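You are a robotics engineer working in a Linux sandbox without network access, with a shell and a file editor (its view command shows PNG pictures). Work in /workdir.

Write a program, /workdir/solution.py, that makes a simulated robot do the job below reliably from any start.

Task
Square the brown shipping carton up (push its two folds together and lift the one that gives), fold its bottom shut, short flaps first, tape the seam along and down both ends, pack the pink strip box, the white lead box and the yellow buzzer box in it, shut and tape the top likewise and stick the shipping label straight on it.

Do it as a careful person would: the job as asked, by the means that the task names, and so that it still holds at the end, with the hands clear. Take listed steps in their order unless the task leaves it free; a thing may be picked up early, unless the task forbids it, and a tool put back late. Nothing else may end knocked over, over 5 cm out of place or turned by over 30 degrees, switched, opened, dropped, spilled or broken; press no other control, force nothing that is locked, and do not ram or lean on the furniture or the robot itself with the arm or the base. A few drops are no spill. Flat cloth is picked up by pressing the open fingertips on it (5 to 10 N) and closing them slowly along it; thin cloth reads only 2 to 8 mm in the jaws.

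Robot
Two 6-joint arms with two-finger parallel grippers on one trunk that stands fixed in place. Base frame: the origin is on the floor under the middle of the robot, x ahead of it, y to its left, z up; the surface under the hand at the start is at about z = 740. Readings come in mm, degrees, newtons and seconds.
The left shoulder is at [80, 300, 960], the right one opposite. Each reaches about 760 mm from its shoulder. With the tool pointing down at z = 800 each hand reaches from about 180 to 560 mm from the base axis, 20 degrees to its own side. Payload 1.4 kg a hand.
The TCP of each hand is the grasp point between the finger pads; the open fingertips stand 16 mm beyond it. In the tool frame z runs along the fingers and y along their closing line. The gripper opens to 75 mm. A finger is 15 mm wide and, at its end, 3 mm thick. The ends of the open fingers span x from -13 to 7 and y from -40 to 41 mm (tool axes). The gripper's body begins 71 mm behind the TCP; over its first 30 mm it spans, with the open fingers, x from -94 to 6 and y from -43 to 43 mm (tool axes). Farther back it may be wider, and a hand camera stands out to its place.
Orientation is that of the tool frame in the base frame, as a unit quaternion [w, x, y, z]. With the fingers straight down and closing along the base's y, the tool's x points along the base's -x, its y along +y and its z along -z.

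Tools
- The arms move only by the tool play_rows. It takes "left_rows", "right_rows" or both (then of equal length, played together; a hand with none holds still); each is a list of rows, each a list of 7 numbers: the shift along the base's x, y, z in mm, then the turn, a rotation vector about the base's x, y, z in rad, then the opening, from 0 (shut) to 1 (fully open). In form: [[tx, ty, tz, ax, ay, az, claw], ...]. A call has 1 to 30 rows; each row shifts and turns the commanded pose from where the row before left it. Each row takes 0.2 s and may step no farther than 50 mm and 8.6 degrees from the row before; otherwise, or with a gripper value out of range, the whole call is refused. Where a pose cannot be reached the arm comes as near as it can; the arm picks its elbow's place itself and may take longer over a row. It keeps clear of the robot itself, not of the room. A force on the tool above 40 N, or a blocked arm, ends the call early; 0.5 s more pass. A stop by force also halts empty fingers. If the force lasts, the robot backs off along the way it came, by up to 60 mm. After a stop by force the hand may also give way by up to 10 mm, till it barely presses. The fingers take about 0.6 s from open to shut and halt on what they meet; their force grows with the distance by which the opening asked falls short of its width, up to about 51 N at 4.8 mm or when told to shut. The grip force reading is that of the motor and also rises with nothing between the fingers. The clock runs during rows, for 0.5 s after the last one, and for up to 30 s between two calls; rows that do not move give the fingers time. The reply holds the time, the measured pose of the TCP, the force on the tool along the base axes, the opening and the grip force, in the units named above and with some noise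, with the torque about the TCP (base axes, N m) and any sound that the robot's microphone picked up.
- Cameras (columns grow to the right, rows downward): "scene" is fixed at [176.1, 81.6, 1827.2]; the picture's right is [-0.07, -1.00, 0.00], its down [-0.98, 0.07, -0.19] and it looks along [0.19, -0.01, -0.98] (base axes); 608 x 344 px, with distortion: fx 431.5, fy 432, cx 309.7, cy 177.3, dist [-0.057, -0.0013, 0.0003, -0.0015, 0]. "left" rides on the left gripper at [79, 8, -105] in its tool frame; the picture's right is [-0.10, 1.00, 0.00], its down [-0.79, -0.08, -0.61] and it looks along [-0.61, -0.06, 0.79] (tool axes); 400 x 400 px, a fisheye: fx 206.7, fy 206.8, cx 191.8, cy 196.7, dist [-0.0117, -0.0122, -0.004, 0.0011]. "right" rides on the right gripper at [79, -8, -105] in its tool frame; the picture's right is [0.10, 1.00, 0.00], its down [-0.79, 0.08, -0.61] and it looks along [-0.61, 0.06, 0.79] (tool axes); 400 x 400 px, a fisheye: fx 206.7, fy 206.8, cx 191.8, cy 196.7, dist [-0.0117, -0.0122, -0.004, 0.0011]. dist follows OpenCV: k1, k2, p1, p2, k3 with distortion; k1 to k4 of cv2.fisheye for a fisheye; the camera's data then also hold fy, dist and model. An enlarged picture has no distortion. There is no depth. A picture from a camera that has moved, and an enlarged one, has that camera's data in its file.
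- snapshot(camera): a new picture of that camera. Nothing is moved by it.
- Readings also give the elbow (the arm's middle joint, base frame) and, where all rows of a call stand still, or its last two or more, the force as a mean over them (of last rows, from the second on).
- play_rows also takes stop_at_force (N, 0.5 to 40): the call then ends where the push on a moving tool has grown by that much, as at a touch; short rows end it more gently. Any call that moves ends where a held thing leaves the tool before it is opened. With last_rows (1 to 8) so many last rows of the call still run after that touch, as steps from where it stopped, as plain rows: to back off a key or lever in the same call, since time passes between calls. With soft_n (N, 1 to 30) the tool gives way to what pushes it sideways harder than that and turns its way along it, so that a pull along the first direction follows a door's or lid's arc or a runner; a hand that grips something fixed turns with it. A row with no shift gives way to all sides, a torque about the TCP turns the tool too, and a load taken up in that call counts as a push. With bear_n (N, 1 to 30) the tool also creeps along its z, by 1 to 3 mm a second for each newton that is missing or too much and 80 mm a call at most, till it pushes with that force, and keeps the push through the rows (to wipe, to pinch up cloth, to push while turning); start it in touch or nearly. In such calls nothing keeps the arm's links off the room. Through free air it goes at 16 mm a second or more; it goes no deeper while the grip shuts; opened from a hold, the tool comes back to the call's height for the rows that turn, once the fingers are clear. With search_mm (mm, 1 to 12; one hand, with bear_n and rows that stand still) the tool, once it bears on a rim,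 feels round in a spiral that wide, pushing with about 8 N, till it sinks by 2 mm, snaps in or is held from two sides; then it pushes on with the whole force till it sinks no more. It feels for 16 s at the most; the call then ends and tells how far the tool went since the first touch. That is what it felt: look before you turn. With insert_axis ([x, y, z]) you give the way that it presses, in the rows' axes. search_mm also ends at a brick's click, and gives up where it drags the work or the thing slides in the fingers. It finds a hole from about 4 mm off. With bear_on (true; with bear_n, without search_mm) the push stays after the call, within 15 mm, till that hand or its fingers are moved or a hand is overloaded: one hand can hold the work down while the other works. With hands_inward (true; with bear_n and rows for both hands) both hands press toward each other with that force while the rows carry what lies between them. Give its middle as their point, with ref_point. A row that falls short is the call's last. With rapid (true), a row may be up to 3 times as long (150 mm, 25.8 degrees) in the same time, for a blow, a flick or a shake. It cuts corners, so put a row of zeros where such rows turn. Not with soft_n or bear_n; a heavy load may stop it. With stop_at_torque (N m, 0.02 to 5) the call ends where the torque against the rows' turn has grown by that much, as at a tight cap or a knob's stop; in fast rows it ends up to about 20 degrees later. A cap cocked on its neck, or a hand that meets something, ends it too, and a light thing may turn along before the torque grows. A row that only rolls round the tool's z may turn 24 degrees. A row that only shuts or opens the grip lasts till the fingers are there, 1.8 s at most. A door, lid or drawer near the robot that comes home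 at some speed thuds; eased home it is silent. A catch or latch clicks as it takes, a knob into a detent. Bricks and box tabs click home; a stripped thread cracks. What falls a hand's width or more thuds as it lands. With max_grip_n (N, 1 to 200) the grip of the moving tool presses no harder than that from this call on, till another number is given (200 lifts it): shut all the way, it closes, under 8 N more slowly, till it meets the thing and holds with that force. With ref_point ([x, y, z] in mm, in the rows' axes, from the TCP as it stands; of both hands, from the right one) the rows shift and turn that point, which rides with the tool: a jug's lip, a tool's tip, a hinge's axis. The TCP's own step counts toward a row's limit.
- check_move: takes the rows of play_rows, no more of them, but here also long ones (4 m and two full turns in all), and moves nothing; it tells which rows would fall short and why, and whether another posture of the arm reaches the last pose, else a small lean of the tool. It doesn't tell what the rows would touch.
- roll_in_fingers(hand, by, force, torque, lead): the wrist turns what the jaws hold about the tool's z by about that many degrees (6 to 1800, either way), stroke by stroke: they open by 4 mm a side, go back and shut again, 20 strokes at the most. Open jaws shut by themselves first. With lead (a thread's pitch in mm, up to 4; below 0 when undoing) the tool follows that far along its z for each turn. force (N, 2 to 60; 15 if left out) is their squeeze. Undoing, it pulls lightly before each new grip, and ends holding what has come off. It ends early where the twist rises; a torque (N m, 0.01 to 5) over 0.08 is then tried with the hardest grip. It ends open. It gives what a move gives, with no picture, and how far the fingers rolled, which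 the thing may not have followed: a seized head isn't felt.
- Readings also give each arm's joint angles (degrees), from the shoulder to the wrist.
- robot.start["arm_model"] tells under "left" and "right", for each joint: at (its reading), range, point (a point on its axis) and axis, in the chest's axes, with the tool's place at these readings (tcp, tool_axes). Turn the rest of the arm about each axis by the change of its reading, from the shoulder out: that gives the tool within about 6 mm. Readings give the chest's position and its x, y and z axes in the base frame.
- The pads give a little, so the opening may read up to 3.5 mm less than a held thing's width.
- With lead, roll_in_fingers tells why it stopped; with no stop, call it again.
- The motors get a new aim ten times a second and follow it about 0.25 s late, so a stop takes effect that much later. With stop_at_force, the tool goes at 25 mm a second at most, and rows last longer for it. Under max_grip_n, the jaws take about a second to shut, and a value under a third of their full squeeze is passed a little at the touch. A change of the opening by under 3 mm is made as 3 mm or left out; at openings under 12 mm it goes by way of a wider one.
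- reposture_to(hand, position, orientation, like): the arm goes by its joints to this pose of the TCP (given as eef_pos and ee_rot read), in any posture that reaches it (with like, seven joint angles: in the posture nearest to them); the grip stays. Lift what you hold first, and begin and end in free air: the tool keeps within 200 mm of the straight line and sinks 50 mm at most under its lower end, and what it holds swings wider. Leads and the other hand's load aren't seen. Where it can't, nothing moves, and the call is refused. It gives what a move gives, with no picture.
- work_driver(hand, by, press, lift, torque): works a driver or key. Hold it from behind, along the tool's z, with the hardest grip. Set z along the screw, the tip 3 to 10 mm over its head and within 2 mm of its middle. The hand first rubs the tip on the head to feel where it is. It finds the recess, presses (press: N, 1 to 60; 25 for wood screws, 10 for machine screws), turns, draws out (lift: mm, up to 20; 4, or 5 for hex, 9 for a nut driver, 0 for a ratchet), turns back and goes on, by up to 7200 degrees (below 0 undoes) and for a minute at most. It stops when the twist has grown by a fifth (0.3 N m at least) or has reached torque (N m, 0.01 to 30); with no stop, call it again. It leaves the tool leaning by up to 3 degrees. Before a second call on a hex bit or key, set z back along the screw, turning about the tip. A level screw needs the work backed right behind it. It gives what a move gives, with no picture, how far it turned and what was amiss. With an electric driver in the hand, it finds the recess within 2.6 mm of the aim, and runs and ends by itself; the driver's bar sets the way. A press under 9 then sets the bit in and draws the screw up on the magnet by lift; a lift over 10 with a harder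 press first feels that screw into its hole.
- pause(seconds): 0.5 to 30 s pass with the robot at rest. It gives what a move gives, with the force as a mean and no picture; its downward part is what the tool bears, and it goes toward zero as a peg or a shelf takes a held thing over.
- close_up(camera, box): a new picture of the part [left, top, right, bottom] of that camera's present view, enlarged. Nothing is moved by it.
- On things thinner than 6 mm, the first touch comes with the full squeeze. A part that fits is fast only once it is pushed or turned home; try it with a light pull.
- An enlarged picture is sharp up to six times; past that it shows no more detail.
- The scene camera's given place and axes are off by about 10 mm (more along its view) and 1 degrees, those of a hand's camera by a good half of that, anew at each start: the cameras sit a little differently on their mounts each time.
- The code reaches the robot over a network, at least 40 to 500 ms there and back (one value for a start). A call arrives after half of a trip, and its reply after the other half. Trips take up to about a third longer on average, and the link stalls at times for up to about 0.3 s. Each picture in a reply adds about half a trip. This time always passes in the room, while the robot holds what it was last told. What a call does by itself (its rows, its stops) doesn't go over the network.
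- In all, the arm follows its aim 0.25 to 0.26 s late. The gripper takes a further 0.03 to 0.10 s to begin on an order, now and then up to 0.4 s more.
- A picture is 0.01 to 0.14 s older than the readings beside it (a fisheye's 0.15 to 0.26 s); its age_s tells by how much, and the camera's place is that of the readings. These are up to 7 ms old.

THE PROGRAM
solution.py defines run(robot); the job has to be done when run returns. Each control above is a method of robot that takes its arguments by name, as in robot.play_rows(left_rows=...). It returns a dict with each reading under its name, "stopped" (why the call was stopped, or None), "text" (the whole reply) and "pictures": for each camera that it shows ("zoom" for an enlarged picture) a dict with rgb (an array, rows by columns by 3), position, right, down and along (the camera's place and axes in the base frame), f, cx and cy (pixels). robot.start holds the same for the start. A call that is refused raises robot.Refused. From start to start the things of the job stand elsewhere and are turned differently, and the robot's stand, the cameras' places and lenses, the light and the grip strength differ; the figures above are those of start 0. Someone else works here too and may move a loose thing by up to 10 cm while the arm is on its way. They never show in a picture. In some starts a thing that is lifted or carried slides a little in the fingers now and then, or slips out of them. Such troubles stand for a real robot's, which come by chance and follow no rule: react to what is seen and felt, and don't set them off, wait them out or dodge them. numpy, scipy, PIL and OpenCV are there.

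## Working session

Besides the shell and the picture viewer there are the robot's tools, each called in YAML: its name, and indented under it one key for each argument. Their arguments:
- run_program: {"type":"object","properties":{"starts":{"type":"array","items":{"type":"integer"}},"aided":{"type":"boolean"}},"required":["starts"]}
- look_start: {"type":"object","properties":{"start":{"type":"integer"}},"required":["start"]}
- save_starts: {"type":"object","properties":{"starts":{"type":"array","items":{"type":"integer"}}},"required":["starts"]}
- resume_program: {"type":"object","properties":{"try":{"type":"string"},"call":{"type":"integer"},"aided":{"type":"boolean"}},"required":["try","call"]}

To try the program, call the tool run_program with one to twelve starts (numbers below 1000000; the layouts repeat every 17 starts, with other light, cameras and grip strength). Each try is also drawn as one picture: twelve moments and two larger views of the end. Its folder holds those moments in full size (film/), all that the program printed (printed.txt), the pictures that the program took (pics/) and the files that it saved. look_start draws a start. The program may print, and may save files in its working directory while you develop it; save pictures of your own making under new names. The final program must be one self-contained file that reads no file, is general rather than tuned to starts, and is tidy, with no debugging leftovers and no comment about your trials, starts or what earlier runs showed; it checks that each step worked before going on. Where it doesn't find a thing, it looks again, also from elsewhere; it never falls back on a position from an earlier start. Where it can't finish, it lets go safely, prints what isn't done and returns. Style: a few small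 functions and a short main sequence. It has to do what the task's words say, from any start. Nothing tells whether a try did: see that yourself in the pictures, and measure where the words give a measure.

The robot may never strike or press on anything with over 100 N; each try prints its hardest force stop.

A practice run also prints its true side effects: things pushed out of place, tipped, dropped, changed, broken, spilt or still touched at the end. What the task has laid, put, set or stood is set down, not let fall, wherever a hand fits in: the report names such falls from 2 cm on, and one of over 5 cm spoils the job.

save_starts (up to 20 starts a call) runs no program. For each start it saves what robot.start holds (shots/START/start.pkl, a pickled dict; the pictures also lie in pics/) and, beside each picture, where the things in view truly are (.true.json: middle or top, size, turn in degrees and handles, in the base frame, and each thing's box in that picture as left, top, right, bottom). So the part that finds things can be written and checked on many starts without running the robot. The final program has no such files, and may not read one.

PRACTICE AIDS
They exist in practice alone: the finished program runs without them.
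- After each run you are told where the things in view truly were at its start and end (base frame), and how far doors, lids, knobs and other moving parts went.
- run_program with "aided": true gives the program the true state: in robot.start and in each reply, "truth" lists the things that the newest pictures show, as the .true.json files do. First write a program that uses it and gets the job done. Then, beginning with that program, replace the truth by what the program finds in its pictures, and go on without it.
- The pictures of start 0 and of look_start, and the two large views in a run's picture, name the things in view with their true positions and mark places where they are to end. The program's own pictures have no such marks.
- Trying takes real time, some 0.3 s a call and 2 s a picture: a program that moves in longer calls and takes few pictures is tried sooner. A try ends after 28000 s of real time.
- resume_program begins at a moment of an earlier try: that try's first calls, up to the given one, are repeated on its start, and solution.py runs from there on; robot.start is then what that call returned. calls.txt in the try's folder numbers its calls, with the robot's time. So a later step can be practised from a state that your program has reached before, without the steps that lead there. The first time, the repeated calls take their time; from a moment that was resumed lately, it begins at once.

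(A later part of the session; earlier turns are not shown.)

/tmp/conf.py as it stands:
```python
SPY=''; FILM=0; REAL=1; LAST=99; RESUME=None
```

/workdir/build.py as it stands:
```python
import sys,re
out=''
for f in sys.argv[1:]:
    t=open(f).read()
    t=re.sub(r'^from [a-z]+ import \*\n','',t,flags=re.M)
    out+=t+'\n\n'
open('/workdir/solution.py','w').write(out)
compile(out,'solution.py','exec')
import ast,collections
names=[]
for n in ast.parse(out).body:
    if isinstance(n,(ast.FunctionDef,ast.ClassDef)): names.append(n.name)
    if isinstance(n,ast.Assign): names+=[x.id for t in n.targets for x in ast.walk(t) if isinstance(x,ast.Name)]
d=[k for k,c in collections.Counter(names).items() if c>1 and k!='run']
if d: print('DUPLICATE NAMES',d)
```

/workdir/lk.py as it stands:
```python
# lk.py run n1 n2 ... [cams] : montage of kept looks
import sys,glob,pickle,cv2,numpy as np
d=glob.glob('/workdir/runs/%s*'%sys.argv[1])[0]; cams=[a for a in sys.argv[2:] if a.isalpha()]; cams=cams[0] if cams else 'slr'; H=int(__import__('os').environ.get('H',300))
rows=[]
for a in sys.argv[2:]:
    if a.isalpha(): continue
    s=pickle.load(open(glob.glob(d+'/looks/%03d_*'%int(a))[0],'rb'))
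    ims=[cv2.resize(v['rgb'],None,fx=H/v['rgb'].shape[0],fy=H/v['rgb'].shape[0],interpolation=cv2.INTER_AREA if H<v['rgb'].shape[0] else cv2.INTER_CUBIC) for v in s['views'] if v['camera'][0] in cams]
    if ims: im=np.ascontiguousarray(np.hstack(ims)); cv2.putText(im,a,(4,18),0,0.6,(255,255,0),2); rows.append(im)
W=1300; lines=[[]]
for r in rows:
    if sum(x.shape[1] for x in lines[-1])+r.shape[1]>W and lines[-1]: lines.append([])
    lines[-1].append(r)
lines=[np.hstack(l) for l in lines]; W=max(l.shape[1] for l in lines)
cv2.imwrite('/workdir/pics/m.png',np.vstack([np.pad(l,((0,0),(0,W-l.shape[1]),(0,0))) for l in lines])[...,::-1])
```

```bash
cd /workdir; H=300 python3 lk.py 124_start44 18 19; cp pics/m.png pics/m1.png; H=300 python3 lk.py 124_start45 82 83 84 88; python3 -c "
import cv2,numpy as np
a,b=cv2.imread('/workdir/pics/m1.png'),cv2.imread('/workdir/pics/m.png'); W=max(a.shape[1],b.shape[1])
cv2.imwrite('/workdir/pics/m.png',np.vstack([np.pad(x,((0,0),(0,W-x.shape[1]),(0,0))) for x in (a,b)]))"; awk '$1>=278 && $1<=292' runs/124_start44/trace.txt | cut -c1-330; sed -n '/== 9/,/MISHAP/p' runs/124_start45/log.txt | cut -c1-170
```

```text
279 t328.2 0 glance<see_carton<reach 
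282 t330.1 5 move<fold_far_flap<fold_long_flaps | l q [-16.   30.1  83.5  29.6 -66.5  53.7] trail [-0.7 -1.5  1.9 -2.2  1.3 -0.6] F [ 5.8  0.6  3.  24.  17.  -9. ] w 2.5 g 60 | r q [19.6 22.2 96.1 57.  46.2 99. ] trail [ 0.7  0.8  0.6 -1.5 -1.2  1.8] F [ 0.2 -0.4  1.3  2.   6.   4. ] w 0.0 g 42 
283 t330.9 1 settle<fold_far_flap<fold_long_flaps | r q [ 20.   22.1  96.2  55.5  45.4 100.8] trail [ 0.6 -0.8 -1.  -0.9 -0.8  1.1] F [-2.1 -0.7 -1.7  2.   1.   0. ] w 0.0 g 42 
284 t331.7 1 settle<fold_far_flap<fold_long_flaps | r q [ 20.   22.1  95.8  55.9  45.4 100.3] trail [ 0.6 -0.8 -0.9  0.8  1.1 -0.6] F [ 0.2 -0.3 -2.1 -4.  -3.  -3. ] w 0.0 g 42 
285 t333.8 7 move<fold_far_flap<fold_long_flaps | r q [ 19.2  24.  101.6  48.6  47.8  99.7] trail [ 1.3  4.3  2.9 -3.8 -5.5  1.5] F [ -3.2  -8.4  17.4 -87.  -26.   -6. ] w 0.0 g 42 
286 t337.3 15 move<fold_far_flap<fold_long_flaps | l q [-19.2  10.1 125.5 -23.1 -54.9  58.2] trail [-1.8  0.   2.3 -2.   0.6  7.4] F [  8.5   1.3   7.9  48.  202.  -37. ] w 8.0 g 60 
287 t339.3 7 move<fold_far_flap<fold_long_flaps | r q [ 9.5 19.2 89.3 76.2 46.4 85.6] trail [-0.5 -1.  -1.   1.6  0.5 -1.6] F [-0.1  1.  -0.7 -3.   0.   1. ] w 0.0 g 42 
288 t342.1 11 move<fold_far_flap<fold_long_flaps | l q [-23.2  16.  143.7 -71.6 -53.5  70.5] trail [-0.7  3.8  2.4  4.   5.2  8.8] F [ -1.6   5.3  16.2  32.  226.  -89. ] w 16.2 g 60 
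289 t348.4 28 move<travel<reach | r q [ 32.7  13.3  80.8  67.2  26.5 -50.2] trail [ 0.4  1.1 -1.3  0.9  1.1 -1.7] F [ -4.2  -1.9  -3.4  -2.   -6.  -10. ] w 75.0 g 0 
290 t349.1 1 settle<reach<push_near_flap | r q [ 32.7  13.3  80.2  67.8  26.9 -52.4] trail [ 0.4  1.1 -1.1  0.6  0.9 -0.6] F [-4.5 -2.2 -2.8 -2.  -6.  -7. ] w 75.0 g 0 
292 t350.2 0 glance<see_carton<reach 
== 9 tape_seam call 853 t1042
site (10, 20, 4) worth 10
   #77 t1055 slr [418.9 -61.5 843. ] yaw -6.2 tip 0 w=92 n=93 f=46 l=89 r=89 fit 0.40 | off [0.5 0.9] -0.6 n+46 tip 0
STOP stopped in row 11 (right hand): the held thing left the tool; the commanded pose is now the measured one [] []
   slid t1067 l at [369.5  64.6 828.6] err [ 4.5 -2.5  3.1] 1.5deg F [ 3.9  0.9 -2.2] w 55.6
   slid t1067 r at [ 425.3 -182.9  826.6] err [-6.2  4.4  1.2] 1.8deg F [-2.1 -2.7 -1.8] w 56.2
   #78 t1070 slr [399.6 -60.3 843. ] yaw 46.3 tip 0 w=92 n=93 f=46 l=89 r=89 fit 0.38 | off [0.5 0.6] -0.6 n+46 tip 0
    gun score 1.60
   #79 t1086 gun [ 385. -492.] 22 err [-0.7 -0.2] -0.1 ['s', 'r']
    arrived [ 1.  -0.7 -0.4]
   grip t1094 r at [ 353.4 -524.7  763.8] err [ 1.  -0.7 -0.2] 0.2deg F [-0.9  2.9  1.6] w 21.9
   #80 t1103 sl [399.  -59.4 843. ] yaw 46.5 tip 0 w=92 n=48 f=44 l=89 r=89 fit 0.33 | off [-0.1  1.5] -0.4  tip 0
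   #81 t1115 sl [399.4 -60.8 843. ] yaw 47.3 tip 0 w=92 n=93 f=89 l=89 r=89 fit 0.28 | off [-0.1 -0.5] 0.5  tip 0
     ready roller [160.7   0.1 -30.1] F [-4.6 -1.8 -2.8] w 21.9 grip off [ -4.4  -2.2 -10.2]
     up roller [126.   -0.1 -17.8] F [ 4.9 -0.5 -7.3] w 21.9 
     over roller [95.5 -1.7 17. ] F [ 5.8  3.  -3.5] w 21.9 
     first half roller [ 9.4  1.3 14.1] F [3.8 2.8 2.3] w 21.9 grip off [-3.   0.1 -8. ]
     second half roller [-91.6  -1.2  13.9] F [ 1.4 -4.5  0.9] w 21.9 
     edge roller [-98.6  -2.4  13.8] F [ 2.5 -1.1  1.1] w 21.9 
     round roller [-132.    -1.4  -20.6] F [-1.5  0.2 -1.2] w 21.9 
     down roller [-125.7   -0.4  -55.4] F [-5.3 -0.4 -1.5] w 21.9 grip off [-1.9  0.1 -7.4]
     cut roller [-131.7    8.8  -46.8] F [-5.   3.  -4.2] w 21.9 
     away roller [-156.    -1.8  -72.3] F [ 3.3 -2.8 -2.2] w 21.9 
    gun score 1.65
   #85 t1202 gun [ 400. -498.] 24 err [0.4 0.2] 0.3 ['s', 'r']
   #86 t1202 s [399.2 -59.6 843. ] yaw 46.5 tip 0 w=92 n=93 f=89 l=89 r=89 fit 0.33 | off [-0.6  1. ] -0.1 n+40 f+36 tip 0
camera left (-40, 62, 0, 230) 10 1.00
camera right (100, 50, 0, 230) 7 0.86
   #88 t1215 slr [398.8 -59.8 843. ] yaw 46.2 tip 0 w=92 n=54 f=51 l=89 r=89 fit 0.45 | off [-1.   0.8] -0.4  tip 0
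MISHAP the tape does not hold the seam call 974
```

View /workdir/pics/m.png

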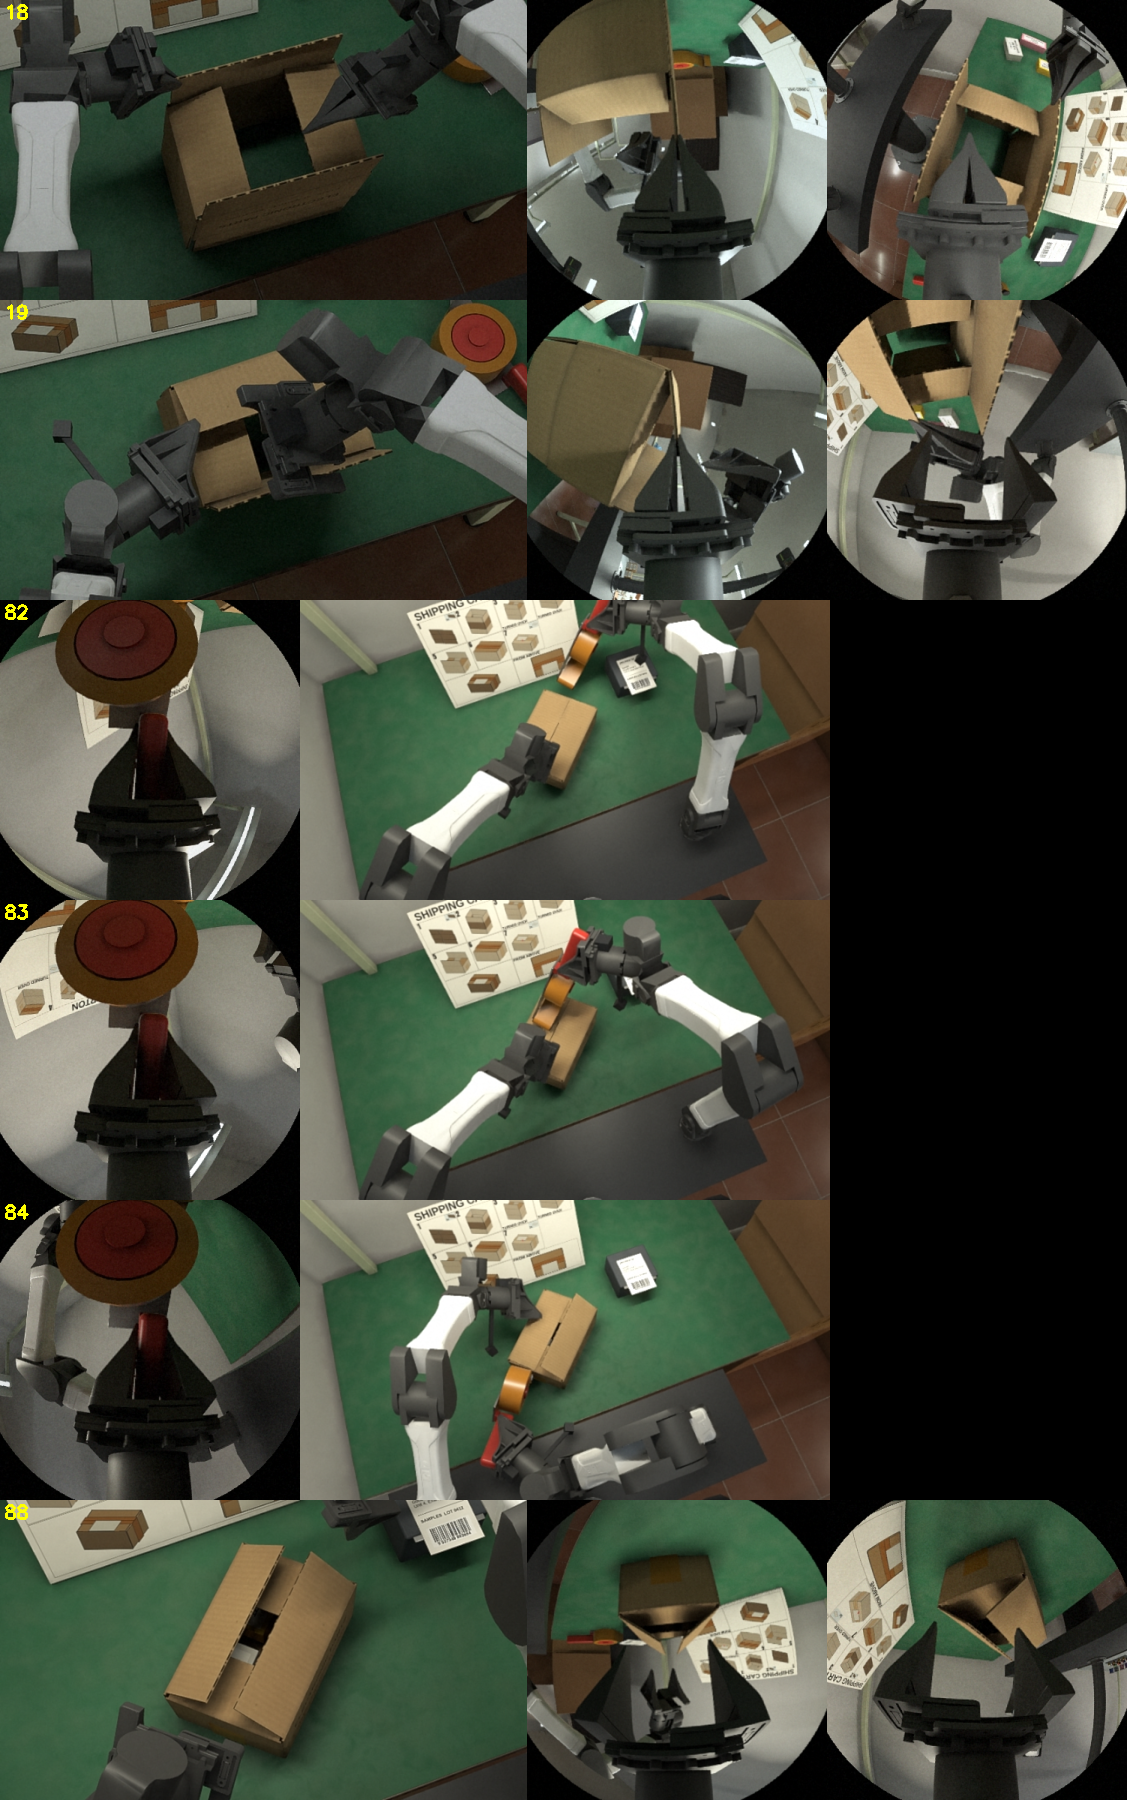

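```bash
cd /workdir; wc -l fin/*.py; cat d.sh; cat sub.py
```

```text
   108 fin/cal.py
    46 fin/cam.py
    76 fin/carton.py
   117 fin/dev.py
   338 fin/fold.py
   213 fin/handle.py
   123 fin/hands.py
   310 fin/job.py
   136 fin/kin.py
    49 fin/mask.py
    71 fin/plan.py
   260 fin/rig.py
   130 fin/see.py
   126 fin/things.py
   115 fin/track.py
   229 fin/world.py
    22 fin/x1.py
    18 fin/x2.py
  2487 total
# d.sh REAL LAST [run step]
cd /workdir; echo "SPY='$SPY'; FILM=${FILM:-0}; REAL=$1; LAST=$2; RESUME=$([ -n "$3" ] && echo "('$3',$4)" || echo None)" > /tmp/conf.py
python3 build.py fin/{kin,cam,plan,rig,mask,cal,see,things,carton,hands,track,world,handle,fold,job,dev}.py /tmp/conf.py
[ -n "$3" ] && python3 -c "
import pickle; print('resume at call',pickle.load(open('/workdir/runs/$3/ck%02d.pkl'%$4,'rb'))['dev']['n'])"; true
def sub(f,a,b,n=1):
    f='/workdir/fin/'+f+'.py'; t=open(f).read(); assert t.count(a)>=1,(f,a); assert n!=1 or t.count(a)==1,(f,a,t.count(a)); open(f,'w').write(t.replace(a,b))
def between(f,a,b,new):
    f='/workdir/fin/'+f+'.py'; t=open(f).read(); i=t.index(a); j=t.index(b,i+1) if b else len(t); open(f,'w').write(t[:i]+new+t[j:])
```

```bash
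cd /workdir; cat fin/job.py
```

```text
from fold import *

TAPE_RUN = {'up': [(126, -52, 25), (126, -34, 25), (126, -16, 25)],
            'over': [(132, -4, 25), (132, 22, 24), (112, 26, 23), (96, 24, 22), (94, 20, 22)],
            'first half': [(92, 14, 22), (65, 14, 21), (35, 14, 20), (5, 14, 18)],
            'second half': [(-25, 14, 6), (-60, 14, -10), (-92, 14, -25)],
            'edge': [(-104, 14, -30)],
            'round': [(-120, 22, -38), (-138, 16, -48), (-138, -16, -55), (-134, -22, -55)],
            'down': [(-126, -22, -55), (-126, -40, -55), (-126, -56, -55)],
            'cut': [(-132, -58, -28)],
            'away': [(-160, -72, -25)]}
TIPPING = [(0, 882), (15, 898), (30, 903), (45, 898), (60, 880), (72, 855), (80, 835), (82, 819)]
LABEL_ASIDE = -29


def taping_poses(S):
    run = [TAPE_RUN[part][-1] for part in ('second half', 'down', 'away')] + [TAPE_RUN['round'][2], (140, -52, 25)]
    return {'right': [gun_at(S, *step) @ GRIP_TO_TAPE for step in run],
            'left': [end_tool(S, 'left', (80, 0, 3), 34), side_tool(S, (10, 100, 25)), side_tool(S, (40, 50, 25))]}


def gun_room(S, blocks):
    """How far the running gun and its hand keep from the room, the robot and the arm that holds the carton."""
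    start, end = gun_at(S, 150, -52, 25), [gun_at(S, *step) for step in TAPE_RUN['edge'] + TAPE_RUN['round'] + TAPE_RUN['down'][2:]]
    guns, holder = np.vstack([gun_bulk(G) for G in end]), whole_arm('left', side_tool(S, (40, 50, 0)), 0)
    fingers = np.vstack([balls('right', joints_for('right', G @ GRIP_TO_TAPE)[0], 22)[:12] for G in end])
    return min(clearance(gun_bulk(start), blocks[1:]), clearance(guns, blocks[1:], holder) + 12, clearance(fingers, [], holder) - 38)


def run_gun(rig, S, part, pressing=NONE, speed=35):
    """Run the roller along a part of the seam with a force given in the carton's axes; gives S shifted to where the roller felt it."""
    arm, force = rig.arms['right'], S[:3, :3] @ pressing
    way = units(force)
    for step in TAPE_RUN[part]:
        rig.firm({'right': [gun_at(S, *step) @ arm.hold]}, {'right': force}, {'right': way}, speed=speed, spin=14 if part == 'cut' else 25)
        S = shifted(S, way * np.clip(0.7 * way @ (apply(arm.at(), arm.point) - apply(arm.aim, arm.point)), -2, 4))
    gunlog(rig, S, part)  #D
    return S


def hold_shut(rig):
    """Hold the long flaps down with the left hand and bring the gun before the carton's right end."""
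    S = reach(rig, lambda S: {'left': end_tool(S, 'left', (80, 0, 68), 34)}, 1, 'near', 'far')
    rig.move({'left': end_tool(S, 'left', (80, 0, 20), 34)}, push={'left': -6 * Z}, speed=40)
    rig.move({'left': end_tool(S, 'left', (80, 0, 3), 34)}, {'left': 40 / 75}, {'left': -14 * Z}, speed=30)
    note_carton(rig, rig.carton.changed(near=90, far=90))
    S = reach(rig, lambda S: {'right': gun_at(S, 160, -30, 25) @ rig.arms['right'].hold}, None, 'near', 'far')
    check(min(rig.carton.angles['near'], rig.carton.angles['far']) > 72, 'the long flaps are not held shut')
    return S


def lay_tape(rig, S):
    """Tape up the right end, along the seam and down the left end, and cut; the left hand makes way and holds the carton."""
    left = rig.arms['left']
    gunlog(rig, S, 'ready')  #D
    rig.move({'right': gun_at(S, 140, -52, 25) @ rig.arms['right'].hold})
    rig.settle('right')
    run_gun(rig, S, 'up', -5 * X, 25)
    run_gun(rig, S, 'over')
    felt = run_gun(rig, S, 'first half', -6 * Z)
    rig.move({'left': [shifted(left.aim, 25 * Z), shifted(left.aim, 35 * Z + 70 * S[:3, 1]), side_tool(S, (-50, 135, 25))]}, {'left': 0}, {'left': NONE})
    felt = run_gun(rig, felt, 'second half', -6 * Z)
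    rig.move({'left': [side_tool(S, (10, 100, 25)), side_tool(S, (40, 50, 25))]})
    rig.move({'left': side_tool(S, (40, 50, 0))}, push={'left': -12 * Z}, speed=40)
    run_gun(rig, felt, 'edge', -6 * Z)
    run_gun(rig, felt, 'round')
    felt = run_gun(rig, felt, 'down', 5 * X, 25)
    run_gun(rig, felt, 'cut', 3 * X)
    rig.relax('right')
    run_gun(rig, felt, 'away', speed=30)
    rig.relax('right')
    rig.move({'left': [side_tool(S, (40, 55, 30)), side_tool(S, (-30, 130, 30))]}, push={'left': NONE})


def look_at_seam(rig):
    """Pictures of the seam and of both its ends."""
    S = rig.carton.S
    for hand in SIDE:
        bring_camera(rig, hand, apply(S, (-SIDE[hand] * 114, 0, -10)), S[:3, :3] @ unit((-SIDE[hand], 0, 0.6)))
    views = glance(rig, S[:3, 3])
    keep('seam', views, S=S, angles=rig.carton.angles)  #D
    return views


def tape_seam(rig):
    """Tape the seam that is uppermost, along it and down both ends."""
    usual = Carton(seam_frame(390, -80, rig.carton.S[2, 3], 45), **rig.carton.angles)
    slide_carton(rig, *site(rig, usual, taping_poses, (0, -4, 4, -8, 8, -12, 12), gun_room))
    go_to_posture(rig, 'left')
    take_gun(rig)
    lift(rig, 'right', by=90 * Z)
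    lay_tape(rig, hold_shut(rig))
    go_to_posture(rig, 'left')
    lift(rig, 'right', by=150 * Z)
    rig.travel('right', shifted(rig.things['gun'] @ rig.arms['right'].hold, 70 * Z))
    put(rig, 'gun', rig.things['gun'])
    see_carton(rig)
    views = look_at_seam(rig)
    S = see_carton(rig, 'near', 'far')
    check(min(rig.carton.angles['near'], rig.carton.angles['far']) > 70, 'the tape does not hold the seam')
    note_carton(rig, rig.carton.changed(near=90, far=90))
    log('    bare', bare_lengths(views, S))  #D
    check(max(bare_lengths(views, S)) < 14, 'the tape does not cover the seam and both its ends')


def tipping_poses(S):
    frames = [pose((*S[:2, 3], z), S[:3, :3] @ turn(X, -angle)) for angle, z in TIPPING[::2] + TIPPING[-1:]]
    return {hand: [clamp_tool(frames[0], hand, 30)] + [clamp_tool(K, hand) for K in frames] + [clamp_tool(frames[-1], hand, 25)] for hand in SIDE}


def tip_over(rig):
    """Tip the carton on its side between both hands."""
    goal, will_do = site(rig, Carton(seam_frame(415, 0, BOTTOM_UP), **rig.carton.angles), tipping_poses)
    slide_carton(rig, goal, will_do)

    def clamps(K, out=0):
        return {hand: clamp_tool(K, hand, out) for hand in SIDE}
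    K = reach(rig, lambda S: clamps(shifted(S, -51.5 * Z), 30), 0.73) @ pose(-51.5 * Z)
    rig.move(clamps(K, 12))
    rig.settle(*SIDE)
    rig.move(clamps(K), push={hand: SIDE[hand] * 10 * K[:3, 0] for hand in SIDE}, speed=30)
    note_carton(rig, Carton(pose((*goal[:2, 3], TABLE + 79), goal[:3, :3] @ turn(X, -90)) @ pose(50.5 * Z), **rig.carton.angles).turned_over())
    way = [pose((*G[:2, 3], z), G[:3, :3] @ turn(X, -angle)) for angle, z in TIPPING for G in [blend(K, goal, angle / 82)]]
    rig.move({hand: [clamps(G)[hand] for G in way] for hand in SIDE}, speed=60)
    status(rig, 'tipped')  #D
    rig.move({hand: [clamps(way[-1], 12)[hand], shifted(clamps(way[-1], 25)[hand], 20 * Z)] for hand in SIDE}, push=dict.fromkeys(SIDE, NONE), speed=60)
    see_carton(rig)
    lift(rig, *SIDE, by=70 * Z)
    go_to_posture(rig, 'right')


def packing_tool(S, name, height=0):
    """The hand with a box at this height over its place in the carton; it leans, as it is wider than the box."""
    (along, lean), off, tilt = BOX_PLACES[name]
    aside = np.sign(lean) * np.interp(height, (48, 130), (16, 6))
    T = S @ pose((along, aside, BOXES[name][2] / 2 - 92 + height), turn(Z, 180)) @ box_grip(BOXES[name], off, tilt)
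    T = about(T[:3, 3], S[:3, 1], np.interp(height, (85, 130, 180), (tilt, min(tilt, 0), min(tilt, -6))) - tilt) @ T
    return about(T[:3, 3] + 72 * Z, S[:3, 0], lean * np.interp(height, (48, 130), (1, 0))) @ T


def packing_poses(S):
    return {'left': [short_tool(S, 'left', 0)] + [packing_tool(S, name, 180) for name in BOXES], 'right': [short_tool(S, 'right', 0)]}


def packing_site(rig):
    return site(rig, Carton(seam_frame(385, 45, UPRIGHT), other=90), packing_poses)


def turn_over(rig):
    """Tip the carton on its side, then stand it on its bottom by a top flap."""
    if not rig.carton.angles['other']:
        tip_over(rig)
    if rig.carton.lies():
        stand_up(rig, packing_site(rig)[0], -5)
        rig.move({'left': rig.arms['left'].aim}, {'left': 0.7}, {'left': NONE}, rest=2)
        lift(rig, 'left', by=-55 * rig.arms['left'].aim[:3, 2])
        see_carton(rig, *FLAPS)


def lower_box(rig, name):
    """Lower the held box to the carton's floor; tells whether it got there."""
    left = rig.arms['left']
    S = reach(rig, lambda S: {'left': packing_tool(S, name, 180)}, None)
    for height in (130, 85, 48, 22, -2):
        rig.move({'left': packing_tool(S, name, height)}, speed=70 if height > 30 else 35)
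        rig.settle('left', tries=2 if height > 0 else 0)
        status(rig, 'down %d' % height, ['left'])  #D
        if left.at()[2, 3] > left.aim[2, 3] + 13:
            rig.move({'left': [packing_tool(S, name, back) for back in (48, 85, 130, 180) if back > height]})
            return False
    release(rig, name)
    rig.move({'left': [packing_tool(S, name, height) for height in (35, 85, 130, 175)]})
    return True


def lies_packed(rig, name):
    """Whether the left camera sees a box at its place in the carton."""
    along, lean = BOX_PLACES[name][0]
    top = see_carton(rig) @ pose((along, 36 * np.sign(lean), BOXES[name][2] - 96))
    share = covered([rig.look('left')], {'grey': 1, 'pink': 1, 'lemon': 1}, top, BOXES[name])
    log('    packed %.2f' % share)  #D
    return share > 0.25


def fetch_box(rig, name):
    clear_site(rig)
    return pick(rig, name, packing_grip(rig, name, rig.things[name])[0])


def pack(rig):
    """Set the three boxes down side by side in the carton."""
    for name in [name for name in BOX_PLACES if name in rig.things]:
        if (np.abs(apply(inv(rig.carton.S), rig.things[name][:3, 3])[:2]) > (110, 75)).any():
            check(any(fetch_box(rig, name) for _ in range(4)), 'the %s box could not be picked up' % name)
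            check(any(lower_box(rig, name) for _ in range(3)), 'the %s box does not go into the carton' % name)
            check(lies_packed(rig, name), 'the %s box is not in the carton' % name)
            boxlog(rig)  #D
        del rig.things[name]
        rig.blocks.pop(name, None)


def label_tool(S, grip, back, height):
    return S @ pose((-back, LABEL_ASIDE, height + 2), turn(Z, 180)) @ grip


def label_pull(F, azimuth, pitch):
    """The hand before the label's free end, on it, and peeling it off the feeder."""
    grip = F @ label_grip(azimuth, pitch)
    return [F @ label_grip(azimuth, pitch, -30), grip, shifted(grip, -25 * F[:3, 0] + 20 * Z), shifted(F @ label_grip(azimuth, pitch - 8), -40 * F[:3, 0] + 120 * Z)]


def take_label(rig):
    """Slide the carton to where it can be labelled, and pull the label off the feeder."""
    ways = itertools.product(range(-40, 41, 10), (30, 22, 38, 46))
    way, value = choose(ways, lambda w: 0.1 * abs(w[0]) + 0.2 * abs(w[1] - 30), lambda w: ease(rig, 'right', label_pull(rig.things['label'], *w), solid(rig, 'label'), 40))
    log('label grip', way, value)  #D
    grip = label_grip(0.82 * way[0], way[1] + 2)
    usual = Carton(seam_frame(400, 20, UPRIGHT, 0), **rig.carton.angles)
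    slide_carton(rig, *site(rig, usual, lambda S: {'right': [label_tool(S, grip, 23, 110), label_tool(S, grip, 0, 6), label_tool(S, grip, -50, 22)]}, range(-30, 31, 10)))
    go_to_posture(rig, 'left')
    F = reach_thing(rig, 'right', 'label', label_grip(*way, -30), 40 / 75)
    check(F is not None, 'the label feeder has moved')
    rig.move({'right': F @ label_grip(*way)}, speed=40)
    rig.settle('right')
    rig.grip({'right': 0})
    rig.move({'right': label_pull(F, *way)[2:]}, speed=50)
    labellog(rig, 'up')  #D
    check(covered([rig.look('right')], {'white': 1}, F, LABEL) < 0.25, 'the label has stayed on its feeder')
    del rig.things['label']
    rig.arms['right'].carry('label', grip, [(*apply(grip, (-3, 0, z)), 42) for z in (40, 90)])


def dab(rig, S, along, across=0):
    """Press the left fingertips on a spot of the label."""
    def spot(height):
        return aimed(apply(S, (along, LABEL_ASIDE + across, height + 5)), -68, 48)
    rig.travel('left', spot(22), 0)
    rig.move({'left': spot(0)}, push={'left': -7 * Z}, speed=30)
    status(rig, 'dab', ['left'])  #D


def lay_label(rig):
    """Lay the label on the top, along the seam; the left hand tacks it while the right one lets go."""
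    right = rig.arms['right']
    grip = right.hold
    S = reach(rig, lambda S: {'right': label_tool(S, grip, 23, 112)}, None)
    labellog(rig, 'over')  #D
    for back, height in ((23, 85), (15, 60), (5, 35), (0, 15), (0, 6)):
        rig.move({'right': label_tool(S, grip, back, height)}, speed=40)
        rig.settle('right')
    dab(rig, S, -40)
    rig.move({'right': label_tool(S, grip, 0, 11)}, {'right': 14 / 75})
    rig.move({'right': shifted(label_tool(S, grip, 0, 22), -47 * unit(right.aim[:3, 2] * (1, 1, 0)))}, speed=30)
    right.carry(None)
    go_to_posture(rig, 'right')
    lift(rig, 'left', by=22 * Z)


def stick_label(rig):
    """Stick the label on, press it down all over and see that it sits straight."""
    if 'label' in rig.things:
        take_label(rig)
    if rig.arms['right'].load:
        lay_label(rig)
    for spot in ((0, 0), (42, 0), (42, 22), (0, 22), (-42, 22), (-42, -22), (0, -22), (42, -22)):
        dab(rig, rig.carton.S, *spot)
        lift(rig, 'left', by=22 * Z)
    labellog(rig, 'end')  #D
    label = label_on(look_at_seam(rig), see_carton(rig))
    log('    label at', label is not None and (label[:2, 3], azimuth_of(label[:3, 0])))  #D
    check(label is not None and abs(label[1, 0]) < np.sin(np.radians(9)), 'the label does not sit straight on the top')


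def withdraw(rig):
    for hand in SIDE:
        go_to_posture(rig, hand)


def attempt(rig, step, tries=4):
    """Do a step; after a mishap let go, look again and take the step up from where things stand."""
    for k in range(tries):
        try:
            if k and rig.carton is not None:
                find_carton(rig)
                for name in list(rig.things):
                    locate(rig, name)
            return step(rig)
        except (Failed, rig.robot.Refused) as mishap:
            log('MISHAP', mishap, 'call', DEV['n'])  #D
            let_go(rig)
            if k == tries - 1:
                raise Failed(mishap)


STEPS = [(survey, 'finding the things'), (erect, 'squaring the carton up'),
         (fold_bottom_short_flaps, "folding the bottom's short flaps"), (fold_long_flaps, "folding the bottom's long flaps"),
         (tape_seam, 'taping the bottom'), (turn_over, 'turning the carton over'), (pack, 'packing the boxes'),
         (fold_top_short_flaps, "folding the top's short flaps"), (fold_long_flaps, "folding the top's long flaps"),
         (tape_seam, 'taping the top'), (put_gun_back, 'putting the tape gun back'), (stick_label, 'sticking the label on'),
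         (withdraw, 'drawing the hands back')]


def run(robot):
    rig = Rig(robot)
    for k, (step, _) in enumerate(STEPS):
        try:
            attempt(rig, step)
        except Failed as mishap:
            print('Stopped, as %s. Not done: %s.' % (mishap, ', '.join(aim for _, aim in STEPS[k:])))
            return
```

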